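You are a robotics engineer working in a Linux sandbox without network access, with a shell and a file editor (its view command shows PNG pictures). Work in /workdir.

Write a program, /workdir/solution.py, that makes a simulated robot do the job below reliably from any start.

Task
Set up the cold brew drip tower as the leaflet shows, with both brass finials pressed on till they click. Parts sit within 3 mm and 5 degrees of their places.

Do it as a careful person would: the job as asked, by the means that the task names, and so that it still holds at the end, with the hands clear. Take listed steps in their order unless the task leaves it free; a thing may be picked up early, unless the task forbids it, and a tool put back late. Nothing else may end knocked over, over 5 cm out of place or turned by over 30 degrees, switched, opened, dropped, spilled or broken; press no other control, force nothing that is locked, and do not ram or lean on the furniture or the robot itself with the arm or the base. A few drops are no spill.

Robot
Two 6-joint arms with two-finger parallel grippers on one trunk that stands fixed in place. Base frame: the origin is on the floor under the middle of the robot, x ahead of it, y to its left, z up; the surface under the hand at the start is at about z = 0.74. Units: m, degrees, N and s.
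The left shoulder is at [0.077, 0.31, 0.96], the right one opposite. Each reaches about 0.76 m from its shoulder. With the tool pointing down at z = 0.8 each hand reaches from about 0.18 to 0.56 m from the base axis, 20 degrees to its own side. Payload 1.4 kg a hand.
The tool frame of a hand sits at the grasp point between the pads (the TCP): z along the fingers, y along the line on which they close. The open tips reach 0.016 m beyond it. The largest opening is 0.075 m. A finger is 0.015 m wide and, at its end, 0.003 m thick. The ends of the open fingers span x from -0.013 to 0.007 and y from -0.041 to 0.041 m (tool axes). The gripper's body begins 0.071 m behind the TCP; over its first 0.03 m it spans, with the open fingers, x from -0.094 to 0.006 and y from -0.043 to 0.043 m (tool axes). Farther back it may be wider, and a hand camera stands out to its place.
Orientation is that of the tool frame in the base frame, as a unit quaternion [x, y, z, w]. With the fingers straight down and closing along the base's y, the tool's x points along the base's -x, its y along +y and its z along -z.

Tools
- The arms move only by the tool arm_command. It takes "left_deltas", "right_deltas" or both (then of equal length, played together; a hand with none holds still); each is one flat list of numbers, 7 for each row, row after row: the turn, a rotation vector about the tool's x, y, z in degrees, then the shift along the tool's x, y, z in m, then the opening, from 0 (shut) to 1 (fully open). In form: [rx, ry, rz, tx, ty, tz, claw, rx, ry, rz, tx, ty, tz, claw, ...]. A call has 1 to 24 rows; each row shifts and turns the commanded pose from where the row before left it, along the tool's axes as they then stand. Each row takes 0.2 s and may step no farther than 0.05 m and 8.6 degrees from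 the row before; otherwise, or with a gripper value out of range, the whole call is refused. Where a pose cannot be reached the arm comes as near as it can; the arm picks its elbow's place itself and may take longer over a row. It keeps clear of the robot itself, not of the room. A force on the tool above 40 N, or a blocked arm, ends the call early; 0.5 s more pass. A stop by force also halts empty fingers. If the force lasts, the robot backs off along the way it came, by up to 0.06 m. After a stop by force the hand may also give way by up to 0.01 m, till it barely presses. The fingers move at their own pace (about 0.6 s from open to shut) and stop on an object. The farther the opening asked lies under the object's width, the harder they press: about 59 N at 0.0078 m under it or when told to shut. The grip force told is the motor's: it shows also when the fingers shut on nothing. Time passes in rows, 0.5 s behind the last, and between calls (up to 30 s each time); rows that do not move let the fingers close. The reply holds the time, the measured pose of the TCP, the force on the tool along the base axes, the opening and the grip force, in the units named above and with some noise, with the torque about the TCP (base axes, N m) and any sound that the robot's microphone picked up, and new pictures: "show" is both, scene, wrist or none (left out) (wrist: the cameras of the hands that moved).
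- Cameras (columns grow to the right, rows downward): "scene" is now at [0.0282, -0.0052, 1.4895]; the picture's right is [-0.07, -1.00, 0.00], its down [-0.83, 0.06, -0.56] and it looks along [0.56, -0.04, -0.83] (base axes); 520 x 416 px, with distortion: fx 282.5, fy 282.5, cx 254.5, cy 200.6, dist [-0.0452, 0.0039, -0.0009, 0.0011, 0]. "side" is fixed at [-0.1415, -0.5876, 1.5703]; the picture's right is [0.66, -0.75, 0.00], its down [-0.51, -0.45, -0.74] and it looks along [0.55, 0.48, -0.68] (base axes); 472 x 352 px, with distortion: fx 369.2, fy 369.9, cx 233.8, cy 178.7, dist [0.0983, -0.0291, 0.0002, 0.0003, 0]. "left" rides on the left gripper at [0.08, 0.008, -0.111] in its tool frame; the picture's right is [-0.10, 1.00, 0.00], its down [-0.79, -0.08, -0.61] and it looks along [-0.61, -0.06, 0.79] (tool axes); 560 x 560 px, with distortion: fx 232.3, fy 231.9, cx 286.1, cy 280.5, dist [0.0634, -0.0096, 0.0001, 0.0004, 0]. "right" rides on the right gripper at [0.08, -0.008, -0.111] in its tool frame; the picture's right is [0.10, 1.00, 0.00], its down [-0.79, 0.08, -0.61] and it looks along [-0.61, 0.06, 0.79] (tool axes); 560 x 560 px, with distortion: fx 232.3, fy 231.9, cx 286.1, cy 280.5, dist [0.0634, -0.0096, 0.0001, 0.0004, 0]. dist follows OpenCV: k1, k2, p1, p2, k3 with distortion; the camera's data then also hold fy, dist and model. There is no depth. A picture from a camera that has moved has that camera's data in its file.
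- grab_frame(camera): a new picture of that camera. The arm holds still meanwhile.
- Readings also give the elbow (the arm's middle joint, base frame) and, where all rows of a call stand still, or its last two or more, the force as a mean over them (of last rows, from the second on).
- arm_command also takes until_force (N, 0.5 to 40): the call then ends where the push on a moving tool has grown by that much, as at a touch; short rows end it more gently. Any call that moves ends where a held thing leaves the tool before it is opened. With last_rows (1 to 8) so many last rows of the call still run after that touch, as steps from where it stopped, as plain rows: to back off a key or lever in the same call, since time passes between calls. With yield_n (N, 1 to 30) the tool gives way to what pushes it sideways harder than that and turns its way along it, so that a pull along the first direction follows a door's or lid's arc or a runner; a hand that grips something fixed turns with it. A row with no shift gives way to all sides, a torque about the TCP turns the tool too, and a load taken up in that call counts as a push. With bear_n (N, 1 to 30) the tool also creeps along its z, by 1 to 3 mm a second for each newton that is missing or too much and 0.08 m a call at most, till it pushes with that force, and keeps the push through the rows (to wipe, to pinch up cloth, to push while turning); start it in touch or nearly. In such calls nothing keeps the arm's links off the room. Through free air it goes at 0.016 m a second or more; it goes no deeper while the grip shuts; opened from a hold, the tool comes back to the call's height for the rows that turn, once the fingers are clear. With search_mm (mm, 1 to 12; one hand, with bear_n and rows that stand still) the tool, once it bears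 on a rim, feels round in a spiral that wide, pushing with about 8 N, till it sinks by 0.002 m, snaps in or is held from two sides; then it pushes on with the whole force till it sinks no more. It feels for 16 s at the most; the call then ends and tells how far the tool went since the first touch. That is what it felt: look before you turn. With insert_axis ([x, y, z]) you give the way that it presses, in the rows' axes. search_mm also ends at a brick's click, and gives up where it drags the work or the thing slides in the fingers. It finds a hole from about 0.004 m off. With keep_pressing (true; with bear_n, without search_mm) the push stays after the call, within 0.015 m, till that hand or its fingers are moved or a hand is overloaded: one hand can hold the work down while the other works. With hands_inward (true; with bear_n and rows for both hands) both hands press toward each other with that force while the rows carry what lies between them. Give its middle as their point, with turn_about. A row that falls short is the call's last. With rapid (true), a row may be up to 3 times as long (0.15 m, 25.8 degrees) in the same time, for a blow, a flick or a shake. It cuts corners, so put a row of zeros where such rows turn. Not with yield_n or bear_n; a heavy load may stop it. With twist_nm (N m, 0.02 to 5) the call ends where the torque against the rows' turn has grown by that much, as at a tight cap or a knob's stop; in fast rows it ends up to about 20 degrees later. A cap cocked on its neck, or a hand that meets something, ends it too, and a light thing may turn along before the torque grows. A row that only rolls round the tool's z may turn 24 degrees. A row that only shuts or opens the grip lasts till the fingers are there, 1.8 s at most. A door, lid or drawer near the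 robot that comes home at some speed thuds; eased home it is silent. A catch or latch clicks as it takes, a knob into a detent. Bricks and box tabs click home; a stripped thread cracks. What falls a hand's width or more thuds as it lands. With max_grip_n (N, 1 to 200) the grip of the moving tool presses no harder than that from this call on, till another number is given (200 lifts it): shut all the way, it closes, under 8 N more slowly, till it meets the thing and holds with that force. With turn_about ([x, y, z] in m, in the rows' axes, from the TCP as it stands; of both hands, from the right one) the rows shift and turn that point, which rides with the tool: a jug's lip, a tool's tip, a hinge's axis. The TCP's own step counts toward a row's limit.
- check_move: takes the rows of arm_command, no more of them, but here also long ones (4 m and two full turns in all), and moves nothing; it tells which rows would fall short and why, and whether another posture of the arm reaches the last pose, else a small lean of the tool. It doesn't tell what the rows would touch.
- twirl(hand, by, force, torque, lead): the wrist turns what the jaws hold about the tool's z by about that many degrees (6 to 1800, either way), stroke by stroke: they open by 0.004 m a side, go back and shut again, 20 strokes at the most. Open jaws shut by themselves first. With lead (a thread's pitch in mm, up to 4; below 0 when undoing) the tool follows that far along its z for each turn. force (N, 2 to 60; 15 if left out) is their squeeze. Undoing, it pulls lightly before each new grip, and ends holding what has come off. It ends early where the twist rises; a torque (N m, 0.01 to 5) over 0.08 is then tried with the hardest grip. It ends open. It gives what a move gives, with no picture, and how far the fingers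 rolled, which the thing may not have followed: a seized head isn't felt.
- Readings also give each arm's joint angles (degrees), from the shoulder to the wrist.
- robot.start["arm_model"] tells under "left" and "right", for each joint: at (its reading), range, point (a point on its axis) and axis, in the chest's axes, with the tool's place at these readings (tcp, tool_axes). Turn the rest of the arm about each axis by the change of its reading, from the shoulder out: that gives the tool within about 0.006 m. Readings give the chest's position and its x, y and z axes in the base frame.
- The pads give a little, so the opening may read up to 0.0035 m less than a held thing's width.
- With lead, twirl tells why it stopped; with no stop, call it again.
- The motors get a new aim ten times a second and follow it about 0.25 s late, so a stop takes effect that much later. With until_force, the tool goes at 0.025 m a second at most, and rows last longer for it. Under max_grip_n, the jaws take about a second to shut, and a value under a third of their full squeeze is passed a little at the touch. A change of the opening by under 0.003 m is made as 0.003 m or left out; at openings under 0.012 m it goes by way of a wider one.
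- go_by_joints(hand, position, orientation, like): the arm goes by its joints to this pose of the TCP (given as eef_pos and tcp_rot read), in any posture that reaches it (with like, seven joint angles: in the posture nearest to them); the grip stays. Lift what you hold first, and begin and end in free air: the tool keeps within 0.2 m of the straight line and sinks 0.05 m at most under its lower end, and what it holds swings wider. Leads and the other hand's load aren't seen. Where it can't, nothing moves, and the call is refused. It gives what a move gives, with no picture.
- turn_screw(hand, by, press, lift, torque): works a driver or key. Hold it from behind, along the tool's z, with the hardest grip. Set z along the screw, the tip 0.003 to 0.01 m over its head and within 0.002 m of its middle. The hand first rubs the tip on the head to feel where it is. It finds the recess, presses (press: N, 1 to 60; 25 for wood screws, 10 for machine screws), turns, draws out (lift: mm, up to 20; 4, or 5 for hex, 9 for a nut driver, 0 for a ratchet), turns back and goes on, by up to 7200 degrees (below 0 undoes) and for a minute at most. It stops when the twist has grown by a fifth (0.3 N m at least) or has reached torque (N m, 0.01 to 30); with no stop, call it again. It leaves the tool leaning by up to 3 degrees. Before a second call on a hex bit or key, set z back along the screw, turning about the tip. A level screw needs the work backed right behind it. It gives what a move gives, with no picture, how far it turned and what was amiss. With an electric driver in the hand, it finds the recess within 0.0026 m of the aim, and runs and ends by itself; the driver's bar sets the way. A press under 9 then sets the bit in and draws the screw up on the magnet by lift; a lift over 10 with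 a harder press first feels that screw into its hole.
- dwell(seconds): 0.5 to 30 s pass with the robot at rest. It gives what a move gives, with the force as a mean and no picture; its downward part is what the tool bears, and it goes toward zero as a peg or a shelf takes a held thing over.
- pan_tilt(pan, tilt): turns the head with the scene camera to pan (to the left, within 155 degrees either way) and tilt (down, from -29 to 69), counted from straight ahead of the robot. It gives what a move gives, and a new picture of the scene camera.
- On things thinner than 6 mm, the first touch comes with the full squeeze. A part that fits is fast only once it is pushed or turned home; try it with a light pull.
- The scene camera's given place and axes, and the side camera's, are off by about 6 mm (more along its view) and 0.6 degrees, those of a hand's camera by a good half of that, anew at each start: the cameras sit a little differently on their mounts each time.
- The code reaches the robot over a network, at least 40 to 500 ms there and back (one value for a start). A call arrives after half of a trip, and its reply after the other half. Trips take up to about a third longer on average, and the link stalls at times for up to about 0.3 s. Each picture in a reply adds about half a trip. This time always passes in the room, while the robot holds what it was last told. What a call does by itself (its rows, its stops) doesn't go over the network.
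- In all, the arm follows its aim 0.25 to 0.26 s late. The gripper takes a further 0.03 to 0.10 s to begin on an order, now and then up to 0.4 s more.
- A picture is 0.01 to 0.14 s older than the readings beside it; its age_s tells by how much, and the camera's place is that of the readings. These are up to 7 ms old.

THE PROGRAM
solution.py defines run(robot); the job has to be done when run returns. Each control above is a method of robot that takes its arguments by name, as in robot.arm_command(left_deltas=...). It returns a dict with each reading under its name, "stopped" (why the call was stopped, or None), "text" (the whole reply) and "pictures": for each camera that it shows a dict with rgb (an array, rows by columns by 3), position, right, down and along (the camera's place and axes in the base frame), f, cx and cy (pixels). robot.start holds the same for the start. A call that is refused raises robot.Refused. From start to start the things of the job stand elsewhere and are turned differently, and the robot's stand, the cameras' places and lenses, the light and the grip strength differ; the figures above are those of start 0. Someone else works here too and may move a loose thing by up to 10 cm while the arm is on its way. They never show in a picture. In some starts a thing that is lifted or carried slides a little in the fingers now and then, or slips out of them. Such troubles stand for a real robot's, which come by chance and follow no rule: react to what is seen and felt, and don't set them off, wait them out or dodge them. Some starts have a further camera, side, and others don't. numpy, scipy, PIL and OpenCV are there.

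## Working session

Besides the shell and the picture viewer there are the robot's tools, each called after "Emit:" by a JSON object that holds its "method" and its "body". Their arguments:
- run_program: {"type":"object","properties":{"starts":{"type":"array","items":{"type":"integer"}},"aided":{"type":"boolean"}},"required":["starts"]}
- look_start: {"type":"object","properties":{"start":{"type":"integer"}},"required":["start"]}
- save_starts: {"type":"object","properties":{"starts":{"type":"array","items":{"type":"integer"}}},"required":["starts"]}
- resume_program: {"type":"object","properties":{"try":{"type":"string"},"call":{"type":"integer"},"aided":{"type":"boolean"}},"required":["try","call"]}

Start 0 reads:
clock: 0.0
left_eef_pos: [0.2689, 0.4536, 0.9627]
left_tcp_rot: [-0.001, 1.0, 0.003, 0.0]
left_force: [-0.1, 0.0, -0.9]
left_wrist_torque: [-0.01, 0.0, -0.04]
left_opening: 0.0751
left_grip_force: 0.0
left_joint angles: [-31.2, 5.1, 0.0, 103.2, 71.5, 90.3, -31.1]
left_elbow: [0.097, 0.323, 1.2229]
right_eef_pos: [0.373, -0.2055, 0.9633]
right_tcp_rot: [-0.001, 1.0, 0.003, 0.001]
right_force: [-0.4, -0.6, 0.3]
right_wrist_torque: [0.0, 0.0, -0.01]
right_opening: 0.0751
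right_grip_force: 0.2
right_joint angles: [14.7, 21.4, 0.0, 82.8, 75.6, 89.7, 14.7]
right_elbow: [0.172, -0.2702, 1.2061]
chest position: [-0.0001, -0.0, 0.9601]
chest axes: [[1.0, -0.0004, 0.0], [0.0004, 1.0, 0.0], [0.0, 0.0, 1.0]]
head pan, tilt: [-4.0, 56.0]
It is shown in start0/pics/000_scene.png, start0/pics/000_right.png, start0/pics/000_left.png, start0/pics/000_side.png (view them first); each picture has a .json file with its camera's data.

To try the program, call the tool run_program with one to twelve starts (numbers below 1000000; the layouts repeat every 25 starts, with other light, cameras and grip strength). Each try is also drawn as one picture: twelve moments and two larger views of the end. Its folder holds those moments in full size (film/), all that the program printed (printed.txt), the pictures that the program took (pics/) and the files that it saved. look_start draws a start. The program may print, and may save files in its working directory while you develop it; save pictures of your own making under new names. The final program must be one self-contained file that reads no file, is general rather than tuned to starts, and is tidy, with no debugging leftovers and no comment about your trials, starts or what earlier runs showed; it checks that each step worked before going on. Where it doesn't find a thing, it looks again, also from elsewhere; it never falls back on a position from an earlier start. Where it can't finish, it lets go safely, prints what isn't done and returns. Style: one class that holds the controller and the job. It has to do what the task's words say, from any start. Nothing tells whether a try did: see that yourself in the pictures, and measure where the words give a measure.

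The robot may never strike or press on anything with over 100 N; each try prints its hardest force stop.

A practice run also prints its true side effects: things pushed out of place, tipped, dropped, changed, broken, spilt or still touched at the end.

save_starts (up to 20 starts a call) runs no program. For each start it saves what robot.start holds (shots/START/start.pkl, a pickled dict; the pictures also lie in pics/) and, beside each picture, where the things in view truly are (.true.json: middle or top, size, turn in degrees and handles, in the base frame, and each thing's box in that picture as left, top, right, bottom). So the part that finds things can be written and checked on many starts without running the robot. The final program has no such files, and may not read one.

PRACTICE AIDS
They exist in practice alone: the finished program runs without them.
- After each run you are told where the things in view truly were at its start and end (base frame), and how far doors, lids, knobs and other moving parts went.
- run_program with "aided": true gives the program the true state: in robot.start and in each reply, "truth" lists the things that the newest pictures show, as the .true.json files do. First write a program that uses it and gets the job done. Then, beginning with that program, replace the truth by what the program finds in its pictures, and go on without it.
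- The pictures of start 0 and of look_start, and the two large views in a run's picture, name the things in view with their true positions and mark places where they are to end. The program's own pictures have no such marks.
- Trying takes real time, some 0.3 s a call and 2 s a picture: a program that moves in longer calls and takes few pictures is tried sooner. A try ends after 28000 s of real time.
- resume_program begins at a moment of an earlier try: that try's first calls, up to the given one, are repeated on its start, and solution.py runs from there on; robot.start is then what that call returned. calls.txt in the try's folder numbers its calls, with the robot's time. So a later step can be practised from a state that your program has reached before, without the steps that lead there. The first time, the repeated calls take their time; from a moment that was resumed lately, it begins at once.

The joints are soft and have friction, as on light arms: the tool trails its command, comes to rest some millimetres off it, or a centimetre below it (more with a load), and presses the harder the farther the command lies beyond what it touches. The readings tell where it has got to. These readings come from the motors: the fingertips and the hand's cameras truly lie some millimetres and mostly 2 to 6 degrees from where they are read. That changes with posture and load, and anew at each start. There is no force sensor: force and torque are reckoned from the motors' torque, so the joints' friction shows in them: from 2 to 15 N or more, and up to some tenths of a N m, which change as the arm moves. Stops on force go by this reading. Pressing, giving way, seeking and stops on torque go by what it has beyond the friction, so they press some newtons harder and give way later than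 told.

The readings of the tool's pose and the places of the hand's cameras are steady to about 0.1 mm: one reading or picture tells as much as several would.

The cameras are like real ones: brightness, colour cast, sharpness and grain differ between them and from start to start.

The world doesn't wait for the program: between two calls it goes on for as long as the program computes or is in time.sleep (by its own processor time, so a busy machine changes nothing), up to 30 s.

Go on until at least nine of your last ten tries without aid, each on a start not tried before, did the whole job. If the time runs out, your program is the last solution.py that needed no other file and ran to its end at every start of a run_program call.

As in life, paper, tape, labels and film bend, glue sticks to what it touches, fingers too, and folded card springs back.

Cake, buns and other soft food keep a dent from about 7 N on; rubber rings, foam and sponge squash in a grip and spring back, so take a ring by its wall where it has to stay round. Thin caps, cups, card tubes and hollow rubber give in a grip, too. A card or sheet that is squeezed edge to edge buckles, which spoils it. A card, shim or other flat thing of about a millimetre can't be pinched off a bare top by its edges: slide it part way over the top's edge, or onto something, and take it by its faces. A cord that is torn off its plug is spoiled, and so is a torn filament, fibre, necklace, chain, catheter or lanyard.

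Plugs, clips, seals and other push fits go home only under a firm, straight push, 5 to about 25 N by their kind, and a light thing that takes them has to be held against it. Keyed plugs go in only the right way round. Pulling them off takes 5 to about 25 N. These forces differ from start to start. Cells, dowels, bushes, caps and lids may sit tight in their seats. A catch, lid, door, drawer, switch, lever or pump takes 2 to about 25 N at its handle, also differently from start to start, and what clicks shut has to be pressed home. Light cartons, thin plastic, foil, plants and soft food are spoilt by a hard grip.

```bash
cd /workdir; ls -laR . | head -50; cat start0/pics/*.json
```

```text
.:
total 16
drwxr-xr-x  4 agent agent 4096 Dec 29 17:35 .
drwxr-xr-x 22 root  root  4096 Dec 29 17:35 ..
drwxr-xr-x  2 agent agent 4096 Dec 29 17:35 pics
drwxr-xr-x  3 agent agent 4096 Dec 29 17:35 start0

./pics:
total 8
drwxr-xr-x 2 agent agent 4096 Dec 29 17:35 .
drwxr-xr-x 4 agent agent 4096 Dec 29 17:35 ..

./start0:
total 12
drwxr-xr-x 3 agent agent 4096 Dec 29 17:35 .
drwxr-xr-x 4 agent agent 4096 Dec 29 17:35 ..
drwxr-xr-x 2 agent agent 4096 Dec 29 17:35 pics

./start0/pics:
total 1252
drwxr-xr-x 2 agent agent   4096 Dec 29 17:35 .
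drwxr-xr-x 3 agent agent   4096 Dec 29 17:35 ..
-rw-r--r-- 1 agent agent    276 Jan  1  1970 000_left.json
-rw-r--r-- 1 agent agent 351141 Jan  1  1970 000_left.png
-rw-r--r-- 1 agent agent    277 Jan  1  1970 000_right.json
-rw-r--r-- 1 agent agent 370912 Jan  1  1970 000_right.png
-rw-r--r-- 1 agent agent    279 Jan  1  1970 000_scene.json
-rw-r--r-- 1 agent agent 284447 Jan  1  1970 000_scene.png
-rw-r--r-- 1 agent agent    278 Jan  1  1970 000_side.json
-rw-r--r-- 1 agent agent 245713 Jan  1  1970 000_side.png
{"position": [0.1888, 0.4606, 1.0735], "right": [0.0961, 0.9954, 0.0033], "down": [0.7867, -0.078, 0.6124], "along": [0.6099, -0.0563, -0.7905], "f": 232.3, "cx": 286.1, "cy": 280.5, "fy": 231.9, "dist": [0.0634, -0.0096, 0.0001, 0.0004, 0], "model": "radial", "age_s": 0.123}{"position": [0.2937, -0.2151, 1.0737], "right": [-0.0984, 0.9951, 0.0024], "down": [0.7856, 0.0762, 0.6141], "along": [0.6109, 0.0623, -0.7892], "f": 232.3, "cx": 286.1, "cy": 280.5, "fy": 231.9, "dist": [0.0634, -0.0096, 0.0001, 0.0004, 0], "model": "radial", "age_s": 0.122}{"position": [0.0282, -0.0052, 1.4895], "right": [-0.0705, -0.9975, 0.0], "down": [-0.8273, 0.0585, -0.5587], "along": [0.5573, -0.0394, -0.8293], "f": 282.5, "cx": 254.5, "cy": 200.6, "fy": 282.5, "dist": [-0.0452, 0.0039, -0.0009, 0.0011, 0], "model": "radial", "age_s": 0.096}{"position": [-0.1415, -0.5876, 1.5703], "right": [0.6587, -0.7524, 0.0], "down": [-0.5097, -0.4462, -0.7356], "along": [0.5535, 0.4845, -0.6774], "f": 369.2, "cx": 233.8, "cy": 178.7, "fy": 369.9, "dist": [0.0983, -0.0291, 0.0002, 0.0003, 0], "model": "radial", "age_s": 0.106}
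```

View /workdir/start0/pics/000_scene.png

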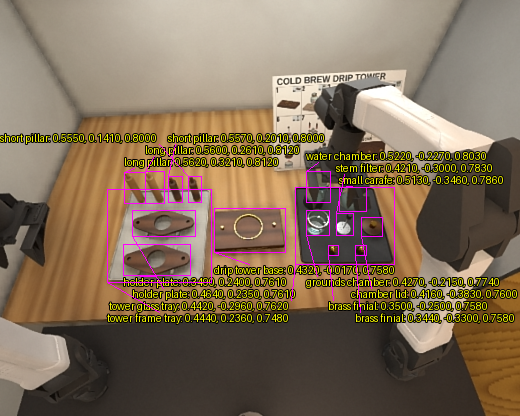

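View /workdir/start0/pics/000_right.png

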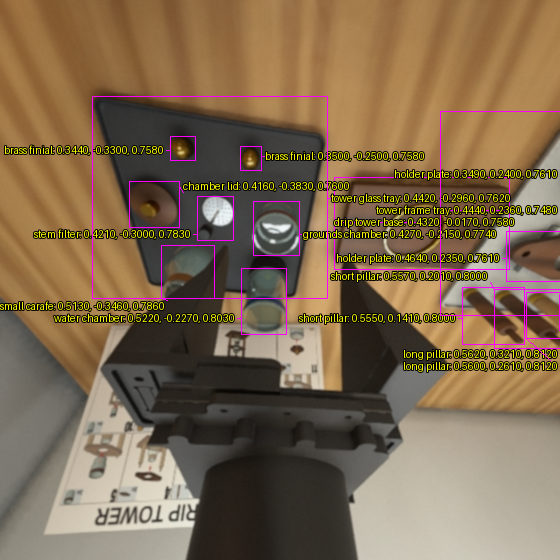

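View /workdir/start0/pics/000_left.png

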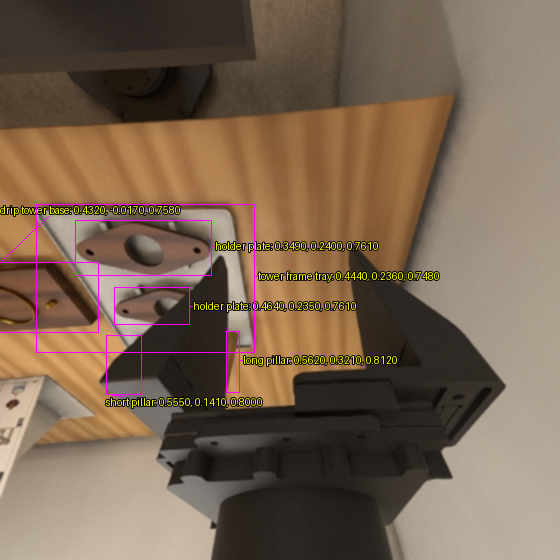

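View /workdir/start0/pics/000_side.png

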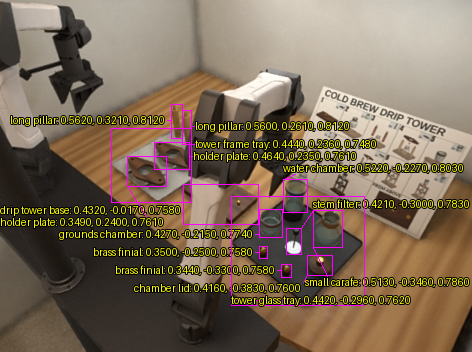

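Emit:
{"method": "save_starts", "body": {"starts": [0,1,2,3,4,5,6,7,8,9,10,11,12,13,14,15,16,17,18,19]}}

```text
shots/0: start.pkl, pics/000_scene.true.json, pics/000_right.true.json, pics/000_left.true.json, pics/000_side.true.json
shots/1: start.pkl, pics/000_scene.true.json, pics/000_right.true.json, pics/000_left.true.json, pics/000_side.true.json
shots/2: start.pkl, pics/000_scene.true.json, pics/000_right.true.json, pics/000_left.true.json, pics/000_side.true.json
shots/3: start.pkl, pics/000_scene.true.json, pics/000_right.true.json, pics/000_left.true.json, pics/000_side.true.json
shots/4: start.pkl, pics/000_scene.true.json, pics/000_right.true.json, pics/000_left.true.json, pics/000_side.true.json
shots/5: start.pkl, pics/000_scene.true.json, pics/000_right.true.json, pics/000_left.true.json, pics/000_side.true.json
shots/6: start.pkl, pics/000_scene.true.json, pics/000_right.true.json, pics/000_left.true.json, pics/000_side.true.json
shots/7: start.pkl, pics/000_scene.true.json, pics/000_right.true.json, pics/000_left.true.json, pics/000_side.true.json
shots/8: start.pkl, pics/000_scene.true.json, pics/000_right.true.json, pics/000_left.true.json, pics/000_side.true.json
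shots/9: start.pkl, pics/000_scene.true.json, pics/000_right.true.json, pics/000_left.true.json, pics/000_side.true.json
shots/10: start.pkl, pics/000_scene.true.json, pics/000_right.true.json, pics/000_left.true.json, pics/000_side.true.json
shots/11: start.pkl, pics/000_scene.true.json, pics/000_right.true.json, pics/000_left.true.json, pics/000_side.true.json
shots/12: start.pkl, pics/000_scene.true.json, pics/000_right.true.json, pics/000_left.true.json, pics/000_side.true.json
shots/13: start.pkl, pics/000_scene.true.json, pics/000_right.true.json, pics/000_left.true.json, pics/000_side.true.json
shots/14: start.pkl, pics/000_scene.true.json, pics/000_right.true.json, pics/000_left.true.json, pics/000_side.true.json
shots/15: start.pkl, pics/000_scene.true.json, pics/000_right.true.json, pics/000_left.true.json, pics/000_side.true.json
shots/16: start.pkl, pics/000_scene.true.json, pics/000_right.true.json, pics/000_left.true.json, pics/000_side.true.json
shots/17: start.pkl, pics/000_scene.true.json, pics/000_right.true.json, pics/000_left.true.json, pics/000_side.true.json
shots/18: start.pkl, pics/000_scene.true.json, pics/000_right.true.json, pics/000_left.true.json, pics/000_side.true.json
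shots/19: start.pkl, pics/000_scene.true.json, pics/000_right.true.json, pics/000_left.true.json, pics/000_side.true.json
```

```bash
cd /workdir; nproc; free -g; python3 -c "import sys,numpy,scipy,cv2,PIL; print(sys.version,numpy.__version__,scipy.__version__,cv2.__version__,PIL.__version__)"; pip list 2>/dev/null | head -50
```

```text
2
               total        used        free      shared  buff/cache   available
Mem:               3           0           3           0           0           3
Swap:              0           0           0
3.13.15 (main, Aug  5 2026, 12:25:43) [GCC 15.3.0] 2.3.5 1.16.1 4.12.0 12.3.0
```

```bash
cd /workdir; ls -R shots/0; python3 -c "
import json
for c in ['scene','right','left','side']:
    print(c); d=json.load(open(f'shots/0/pics/000_{c}.true.json'))
    print(json.dumps(d))
"; python3 -c "
import pickle
d=pickle.load(open('shots/0/start.pkl','rb'))
for k,v in d.items():
    if k!='pictures': print(k,':',v)
for k,v in d['pictures'].items(): print(k,{a:(b if a!='rgb' else b.shape) for a,b in v.items()})
"
```

```text
shots/0:
pics
start.pkl

shots/0/pics:
000_left.json
000_left.png
000_left.true.json
000_right.json
000_right.png
000_right.true.json
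000_scene.json
000_scene.png
000_scene.true.json
000_side.json
000_side.png
000_side.true.json
scene
{"time_s": 0.0, "things": [{"name": "drip tower base", "centre": [0.432, -0.017, 0.758], "size": [0.2, 0.125, 0.036], "yaw": -90.0, "tilt": 0, "foot_top_z": [0.74, 0.776], "box": [214, 208, 285, 252]}, {"name": "long pillar", "centre": [0.562, 0.321, 0.812], "size": [0.024, 0.024, 0.137], "yaw": -92.0, "tilt": 0, "foot_top_z": [0.744, 0.881], "box": [124, 172, 145, 203]}, {"name": "long pillar", "centre": [0.56, 0.261, 0.812], "size": [0.024, 0.024, 0.137], "yaw": -92.0, "tilt": 0, "foot_top_z": [0.744, 0.881], "box": [145, 171, 164, 203]}, {"name": "holder plate", "centre": [0.349, 0.24, 0.761], "size": [0.184, 0.084, 0.01], "yaw": -92.0, "tilt": 0, "foot_top_z": [0.756, 0.766], "box": [123, 244, 190, 275]}, {"name": "short pillar", "centre": [0.557, 0.201, 0.8], "size": [0.024, 0.024, 0.112], "yaw": -92.0, "tilt": 0, "foot_top_z": [0.744, 0.856], "box": [168, 176, 182, 202]}, {"name": "short pillar", "centre": [0.555, 0.141, 0.8], "size": [0.024, 0.024, 0.112], "yaw": -92.0, "tilt": 0, "foot_top_z": [0.744, 0.856], "box": [188, 176, 201, 202]}, {"name": "holder plate", "centre": [0.464, 0.235, 0.761], "size": [0.184, 0.084, 0.01], "yaw": -92.0, "tilt": 0, "foot_top_z": [0.756, 0.766], "box": [132, 210, 195, 236]}, {"name": "small carafe", "centre": [0.513, -0.346, 0.786], "size": [0.072, 0.072, 0.085], "yaw": -94.0, "tilt": 0, "foot_top_z": [0.744, 0.829], "box": [339, 187, 366, 211]}, {"name": "grounds chamber", "centre": [0.427, -0.215, 0.774], "size": [0.059, 0.059, 0.06], "yaw": -94.0, "tilt": 0, "foot_top_z": [0.744, 0.804], "box": [306, 210, 329, 235]}, {"name": "stem filter", "centre": [0.421, -0.3, 0.783], "size": [0.042, 0.042, 0.079], "yaw": -94.0, "tilt": 0,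 "foot_top_z": [0.744, 0.823], "box": [336, 213, 353, 235]}, {"name": "water chamber", "centre": [0.522, -0.227, 0.803], "size": [0.059, 0.059, 0.115], "yaw": -94.0, "tilt": 0, "foot_top_z": [0.746, 0.861], "box": [306, 171, 330, 202]}, {"name": "chamber lid", "centre": [0.416, -0.383, 0.76], "size": [0.06, 0.06, 0.033], "yaw": -94.0, "tilt": 0, "foot_top_z": [0.744, 0.777], "box": [361, 217, 382, 236]}, {"name": "brass finial", "centre": [0.35, -0.25, 0.758], "size": [0.022, 0.022, 0.029], "yaw": -94.0, "tilt": 0, "foot_top_z": [0.744, 0.773], "box": [328, 245, 338, 255]}, {"name": "brass finial", "centre": [0.344, -0.33, 0.758], "size": [0.022, 0.022, 0.029], "yaw": -94.0, "tilt": 0, "foot_top_z": [0.744, 0.773], "box": [355, 245, 366, 255]}, {"name": "tower glass tray", "centre": [0.442, -0.296, 0.762], "size": [0.26, 0.26, 0.044], "yaw": -94.0, "tilt": 0, "foot_top_z": [0.74, 0.784], "box": [295, 187, 394, 264]}, {"name": "tower frame tray", "centre": [0.444, 0.236, 0.748], "size": [0.26, 0.3, 0.017], "yaw": -92.0, "tilt": 0, "foot_top_z": [0.74, 0.757], "box": [107, 189, 211, 282]}]}
right
{"time_s": 0.0, "things": [{"name": "drip tower base", "centre": [0.432, -0.017, 0.758], "size": [0.2, 0.125, 0.036], "yaw": -90.0, "tilt": 0, "foot_top_z": [0.74, 0.776], "box": [334, 177, 509, 269]}, {"name": "long pillar", "centre": [0.562, 0.321, 0.812], "size": [0.024, 0.024, 0.137], "yaw": -92.0, "tilt": 0, "foot_top_z": [0.744, 0.881], "box": [559, 294, 574, 313]}, {"name": "long pillar", "centre": [0.56, 0.261, 0.812], "size": [0.024, 0.024, 0.137], "yaw": -92.0, "tilt": 0, "foot_top_z": [0.744, 0.881], "box": [526, 292, 575, 338]}, {"name": "holder plate", "centre": [0.349, 0.24, 0.761], "size": [0.184, 0.084, 0.01], "yaw": -92.0, "tilt": 0, "foot_top_z": [0.756, 0.766],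 "box": [571, 168, 576, 183]}, {"name": "short pillar", "centre": [0.557, 0.201, 0.8], "size": [0.024, 0.024, 0.112], "yaw": -92.0, "tilt": 0, "foot_top_z": [0.744, 0.856], "box": [494, 289, 566, 348]}, {"name": "short pillar", "centre": [0.555, 0.141, 0.8], "size": [0.024, 0.024, 0.112], "yaw": -92.0, "tilt": 0, "foot_top_z": [0.744, 0.856], "box": [462, 287, 524, 344]}, {"name": "holder plate", "centre": [0.464, 0.235, 0.761], "size": [0.184, 0.084, 0.01], "yaw": -92.0, "tilt": 0, "foot_top_z": [0.756, 0.766], "box": [506, 231, 575, 281]}, {"name": "small carafe", "centre": [0.513, -0.346, 0.786], "size": [0.072, 0.072, 0.085], "yaw": -94.0, "tilt": 0, "foot_top_z": [0.744, 0.829], "box": [161, 245, 214, 298]}, {"name": "grounds chamber", "centre": [0.427, -0.215, 0.774], "size": [0.059, 0.059, 0.06], "yaw": -94.0, "tilt": 0, "foot_top_z": [0.744, 0.804], "box": [253, 201, 299, 255]}, {"name": "stem filter", "centre": [0.421, -0.3, 0.783], "size": [0.042, 0.042, 0.079], "yaw": -94.0, "tilt": 0, "foot_top_z": [0.744, 0.823], "box": [197, 196, 233, 240]}, {"name": "water chamber", "centre": [0.522, -0.227, 0.803], "size": [0.059, 0.059, 0.115], "yaw": -94.0, "tilt": 0, "foot_top_z": [0.746, 0.861], "box": [241, 268, 286, 334]}, {"name": "chamber lid", "centre": [0.416, -0.383, 0.76], "size": [0.06, 0.06, 0.033], "yaw": -94.0, "tilt": 0, "foot_top_z": [0.744, 0.777], "box": [129, 181, 179, 227]}, {"name": "brass finial", "centre": [0.35, -0.25, 0.758], "size": [0.022, 0.022, 0.029], "yaw": -94.0, "tilt": 0, "foot_top_z": [0.744, 0.773], "box": [240, 146, 261, 170]}, {"name": "brass finial", "centre": [0.344, -0.33, 0.758], "size": [0.022, 0.022, 0.029], "yaw": -94.0, "tilt": 0, "foot_top_z": [0.744, 0.773], "box": [170, 136, 195, 160]}, {"name": "tower glass tray", "centre":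 [0.442, -0.296, 0.762], "size": [0.26, 0.26, 0.044], "yaw": -94.0, "tilt": 0, "foot_top_z": [0.74, 0.784], "box": [92, 96, 327, 298]}, {"name": "tower frame tray", "centre": [0.444, 0.236, 0.748], "size": [0.26, 0.3, 0.017], "yaw": -92.0, "tilt": 0, "foot_top_z": [0.74, 0.757], "box": [440, 111, 578, 315]}]}
left
{"time_s": 0.0, "things": [{"name": "drip tower base", "centre": [0.432, -0.017, 0.758], "size": [0.2, 0.125, 0.036], "yaw": -90.0, "tilt": 0, "foot_top_z": [0.74, 0.776], "box": [-2, 262, 98, 332]}, {"name": "long pillar", "centre": [0.562, 0.321, 0.812], "size": [0.024, 0.024, 0.137], "yaw": -92.0, "tilt": 0, "foot_top_z": [0.744, 0.881], "box": [226, 331, 239, 392]}, {"name": "long pillar", "centre": [0.56, 0.261, 0.812], "size": [0.024, 0.024, 0.137], "yaw": -92.0, "tilt": 0, "foot_top_z": [0.744, 0.881]}, {"name": "holder plate", "centre": [0.349, 0.24, 0.761], "size": [0.184, 0.084, 0.01], "yaw": -92.0, "tilt": 0, "foot_top_z": [0.756, 0.766], "box": [75, 220, 211, 275]}, {"name": "short pillar", "centre": [0.557, 0.201, 0.8], "size": [0.024, 0.024, 0.112], "yaw": -92.0, "tilt": 0, "foot_top_z": [0.744, 0.856]}, {"name": "short pillar", "centre": [0.555, 0.141, 0.8], "size": [0.024, 0.024, 0.112], "yaw": -92.0, "tilt": 0, "foot_top_z": [0.744, 0.856], "box": [106, 335, 141, 394]}, {"name": "holder plate", "centre": [0.464, 0.235, 0.761], "size": [0.184, 0.084, 0.01], "yaw": -92.0, "tilt": 0, "foot_top_z": [0.756, 0.766], "box": [114, 287, 189, 324]}, {"name": "small carafe", "centre": [0.513, -0.346, 0.786], "size": [0.072, 0.072, 0.085], "yaw": -94.0, "tilt": 0, "foot_top_z": [0.744, 0.829]}, {"name": "grounds chamber", "centre": [0.427, -0.215, 0.774], "size": [0.059, 0.059, 0.06], "yaw": -94.0, "tilt": 0, "foot_top_z": [0.744, 0.804]}, {"name": "stem filter",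 "centre": [0.421, -0.3, 0.783], "size": [0.042, 0.042, 0.079], "yaw": -94.0, "tilt": 0, "foot_top_z": [0.744, 0.823]}, {"name": "water chamber", "centre": [0.522, -0.227, 0.803], "size": [0.059, 0.059, 0.115], "yaw": -94.0, "tilt": 0, "foot_top_z": [0.746, 0.861]}, {"name": "chamber lid", "centre": [0.416, -0.383, 0.76], "size": [0.06, 0.06, 0.033], "yaw": -94.0, "tilt": 0, "foot_top_z": [0.744, 0.777]}, {"name": "brass finial", "centre": [0.35, -0.25, 0.758], "size": [0.022, 0.022, 0.029], "yaw": -94.0, "tilt": 0, "foot_top_z": [0.744, 0.773]}, {"name": "brass finial", "centre": [0.344, -0.33, 0.758], "size": [0.022, 0.022, 0.029], "yaw": -94.0, "tilt": 0, "foot_top_z": [0.744, 0.773]}, {"name": "tower glass tray", "centre": [0.442, -0.296, 0.762], "size": [0.26, 0.26, 0.044], "yaw": -94.0, "tilt": 0, "foot_top_z": [0.74, 0.784]}, {"name": "tower frame tray", "centre": [0.444, 0.236, 0.748], "size": [0.26, 0.3, 0.017], "yaw": -92.0, "tilt": 0, "foot_top_z": [0.74, 0.757], "box": [36, 204, 254, 352]}]}
side
{"time_s": 0.0, "things": [{"name": "drip tower base", "centre": [0.432, -0.017, 0.758], "size": [0.2, 0.125, 0.036], "yaw": -90.0, "tilt": 0, "foot_top_z": [0.74, 0.776], "box": [183, 184, 258, 224]}, {"name": "long pillar", "centre": [0.562, 0.321, 0.812], "size": [0.024, 0.024, 0.137], "yaw": -92.0, "tilt": 0, "foot_top_z": [0.744, 0.881], "box": [171, 104, 182, 138]}, {"name": "long pillar", "centre": [0.56, 0.261, 0.812], "size": [0.024, 0.024, 0.137], "yaw": -92.0, "tilt": 0, "foot_top_z": [0.744, 0.881], "box": [182, 110, 191, 144]}, {"name": "holder plate", "centre": [0.349, 0.24, 0.761], "size": [0.184, 0.084, 0.01], "yaw": -92.0, "tilt": 0, "foot_top_z": [0.756, 0.766], "box": [127, 156, 166, 186]}, {"name": "short pillar", "centre": [0.557, 0.201, 0.8], "size":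 [0.024, 0.024, 0.112], "yaw": -92.0, "tilt": 0, "foot_top_z": [0.744, 0.856]}, {"name": "short pillar", "centre": [0.555, 0.141, 0.8], "size": [0.024, 0.024, 0.112], "yaw": -92.0, "tilt": 0, "foot_top_z": [0.744, 0.856]}, {"name": "holder plate", "centre": [0.464, 0.235, 0.761], "size": [0.184, 0.084, 0.01], "yaw": -92.0, "tilt": 0, "foot_top_z": [0.756, 0.766], "box": [154, 142, 189, 169]}, {"name": "small carafe", "centre": [0.513, -0.346, 0.786], "size": [0.072, 0.072, 0.085], "yaw": -94.0, "tilt": 0, "foot_top_z": [0.744, 0.829], "box": [313, 210, 342, 247]}, {"name": "grounds chamber", "centre": [0.427, -0.215, 0.774], "size": [0.059, 0.059, 0.06], "yaw": -94.0, "tilt": 0, "foot_top_z": [0.744, 0.804], "box": [259, 209, 282, 237]}, {"name": "stem filter", "centre": [0.421, -0.3, 0.783], "size": [0.042, 0.042, 0.079], "yaw": -94.0, "tilt": 0, "foot_top_z": [0.744, 0.823], "box": [286, 228, 301, 254]}, {"name": "water chamber", "centre": [0.522, -0.227, 0.803], "size": [0.059, 0.059, 0.115], "yaw": -94.0, "tilt": 0, "foot_top_z": [0.746, 0.861], "box": [283, 179, 307, 212]}, {"name": "chamber lid", "centre": [0.416, -0.383, 0.76], "size": [0.06, 0.06, 0.033], "yaw": -94.0, "tilt": 0, "foot_top_z": [0.744, 0.777], "box": [307, 255, 332, 275]}, {"name": "brass finial", "centre": [0.35, -0.25, 0.758], "size": [0.022, 0.022, 0.029], "yaw": -94.0, "tilt": 0, "foot_top_z": [0.744, 0.773], "box": [259, 246, 267, 258]}, {"name": "brass finial", "centre": [0.344, -0.33, 0.758], "size": [0.022, 0.022, 0.029], "yaw": -94.0, "tilt": 0, "foot_top_z": [0.744, 0.773], "box": [281, 264, 291, 277]}, {"name": "tower glass tray", "centre": [0.442, -0.296, 0.762], "size": [0.26, 0.26, 0.044], "yaw": -94.0, "tilt": 0, "foot_top_z": [0.74, 0.784], "box": [231, 196, 364, 305]}, {"name": "tower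 frame tray", "centre": [0.444, 0.236, 0.748], "size": [0.26, 0.3, 0.017], "yaw": -92.0, "tilt": 0, "foot_top_z": [0.74, 0.757], "box": [111, 128, 191, 202]}]}
stopped : None
text : clock: 0.0
left_eef_pos: [0.2689, 0.4536, 0.9627]
left_tcp_rot: [-0.001, 1.0, 0.003, 0.0]
left_force: [-0.1, 0.0, -0.9]
left_wrist_torque: [-0.01, 0.0, -0.04]
left_opening: 0.0751
left_grip_force: 0.0
left_joint angles: [-31.2, 5.1, 0.0, 103.2, 71.5, 90.3, -31.1]
left_elbow: [0.097, 0.323, 1.2229]
right_eef_pos: [0.373, -0.2055, 0.9633]
right_tcp_rot: [-0.001, 1.0, 0.003, 0.001]
right_force: [-0.4, -0.6, 0.3]
right_wrist_torque: [0.0, 0.0, -0.01]
right_opening: 0.0751
right_grip_force: 0.2
right_joint angles: [14.7, 21.4, 0.0, 82.8, 75.6, 89.7, 14.7]
right_elbow: [0.172, -0.2702, 1.2061]
chest position: [-0.0001, -0.0, 0.9601]
chest axes: [[1.0, -0.0004, 0.0], [0.0004, 1.0, 0.0], [0.0, 0.0, 1.0]]
head pan, tilt: [-4.0, 56.0]
clock : 0.0
left_eef_pos : [0.2689, 0.4536, 0.9627]
left_tcp_rot : [-0.001, 1.0, 0.003, 0.0]
left_force : [-0.1, 0.0, -0.9]
left_wrist_torque : [-0.01, 0.0, -0.04]
left_opening : 0.0751
left_grip_force : 0.0
left_joint angles : [-31.2, 5.1, 0.0, 103.2, 71.5, 90.3, -31.1]
left_elbow : [0.097, 0.323, 1.2229]
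right_eef_pos : [0.373, -0.2055, 0.9633]
right_tcp_rot : [-0.001, 1.0, 0.003, 0.001]
right_force : [-0.4, -0.6, 0.3]
right_wrist_torque : [0.0, 0.0, -0.01]
right_opening : 0.0751
right_grip_force : 0.2
right_joint angles : [14.7, 21.4, 0.0, 82.8, 75.6, 89.7, 14.7]
right_elbow : [0.172, -0.2702, 1.2061]
chest position : [-0.0001, -0.0, 0.9601]
chest axes : [[1.0, -0.0004, 0.0], [0.0004, 1.0, 0.0], [0.0, 0.0, 1.0]]
head pan, tilt : [-4.0, 56.0]
arm_model : {'left': {'at': [-31.16, 5.13, 0.0, 103.15, 71.53, 90.29, -31.05], 'range': [[-148.0, 173.0], [-88.0, 118.0], [0.0, 0.0], [2.0, 175.0], [-88.0, 88.0], [2.0, 178.0], [-118.0, 118.0]], 'point': [[0.06, 0.3, -0.0409], [0.0771, 0.3103, 0.0], [0.0771, 0.3103, 0.0], [0.0973, 0.3225, 0.2629], [0.3125, 0.4527, 0.2431], [0.3465, 0.4733, 0.1692], [0.3127, 0.453, 0.1338]], 'axis': [[0.0, 0.0, -1.0], [-0.5175, 0.8557, 0.0], [0.0, 0.0, 0.0], [-0.5175, 0.8557, 0.0], [-0.5175, 0.8557, 0.0], [0.8557, 0.5175, 0.0032], [-0.0001, -0.006, 1.0]], 'slides': [False, False, False, False, False, False, False], 'tcp': [0.2687, 0.4537, 0.0028], 'tool_axes': [[-1.0, -0.0019, -0.0001], [-0.0019, 1.0, 0.006], [0.0001, 0.006, -1.0]]}, 'right': {'at': [14.75, 21.42, 0.0, 82.77, 75.61, 89.75, 14.67], 'range': [[-148.0, 173.0], [-88.0, 118.0], [0.0, 0.0], [2.0, 175.0], [-88.0, 88.0], [2.0, 178.0], [-118.0, 118.0]], 'point': [[0.06, -0.3, -0.0409], [0.0793, -0.2949, 0.0], [0.0793, -0.2949, 0.0], [0.1726, -0.2703, 0.2458], [0.4165, -0.2061, 0.2438], [0.455, -0.196, 0.17], [0.4168, -0.2059, 0.1345]], 'axis': [[0.0, 0.0, 1.0], [-0.2546, 0.9671, 0.0], [0.0, 0.0, 0.0], [-0.2546, 0.9671, 0.0], [-0.2546, 0.9671, 0.0], [-0.9671, -0.2546, -0.0033], [0.0021, 0.0051, -1.0]], 'slides': [False, False, False, False, False, False, False], 'tcp': [0.3731, -0.2053, 0.0034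], 'tool_axes': [[-1.0, -0.0013, -0.0021], [-0.0013, 1.0, 0.0051], [0.0021, 0.0051, -1.0]]}}
scene {'position': array([ 0.0282, -0.0052,  1.4895]), 'right': array([-0.0705, -0.9975,  0.    ]), 'down': array([-0.8273,  0.0585, -0.5587]), 'along': array([ 0.5573, -0.0394, -0.8293]), 'f': 282.5, 'cx': 254.5, 'cy': 200.6, 'fy': 282.5, 'dist': array([-0.0452,  0.0039, -0.0009,  0.0011,  0.    ]), 'model': 'radial', 'age_s': 0.096, 'rgb': (416, 520, 3)}
right {'position': array([ 0.2937, -0.2151,  1.0737]), 'right': array([-0.0984,  0.9951,  0.0024]), 'down': array([0.7856, 0.0762, 0.6141]), 'along': array([ 0.6109,  0.0623, -0.7892]), 'f': 232.3, 'cx': 286.1, 'cy': 280.5, 'fy': 231.9, 'dist': array([ 0.0634, -0.0096,  0.0001,  0.0004,  0.    ]), 'model': 'radial', 'age_s': 0.122, 'rgb': (560, 560, 3)}
left {'position': array([0.1888, 0.4606, 1.0735]), 'right': array([0.0961, 0.9954, 0.0033]), 'down': array([ 0.7867, -0.078 ,  0.6124]), 'along': array([ 0.6099, -0.0563, -0.7905]), 'f': 232.3, 'cx': 286.1, 'cy': 280.5, 'fy': 231.9, 'dist': array([ 0.0634, -0.0096,  0.0001,  0.0004,  0.    ]), 'model': 'radial', 'age_s': 0.123, 'rgb': (560, 560, 3)}
side {'position': array([-0.1415, -0.5876,  1.5703]), 'right': array([ 0.6587, -0.7524,  0.    ]), 'down': array([-0.5097, -0.4462, -0.7356]), 'along': array([ 0.5535,  0.4845, -0.6774]), 'f': 369.2, 'cx': 233.8, 'cy': 178.7, 'fy': 369.9, 'dist': array([ 0.0983, -0.0291,  0.0002,  0.0003,  0.    ]), 'model': 'radial', 'age_s': 0.106, 'rgb': (352, 472, 3)}
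```

Emit:
{"method": "save_starts", "body": {"starts": [20,21,22,23,24]}}

```text
shots/20: start.pkl, pics/000_scene.true.json, pics/000_right.true.json, pics/000_left.true.json, pics/000_side.true.json
shots/21: start.pkl, pics/000_scene.true.json, pics/000_right.true.json, pics/000_left.true.json, pics/000_side.true.json
shots/22: start.pkl, pics/000_scene.true.json, pics/000_right.true.json, pics/000_left.true.json, pics/000_side.true.json
shots/23: start.pkl, pics/000_scene.true.json, pics/000_right.true.json, pics/000_left.true.json, pics/000_side.true.json
shots/24: start.pkl, pics/000_scene.true.json, pics/000_right.true.json, pics/000_left.true.json, pics/000_side.true.json
```

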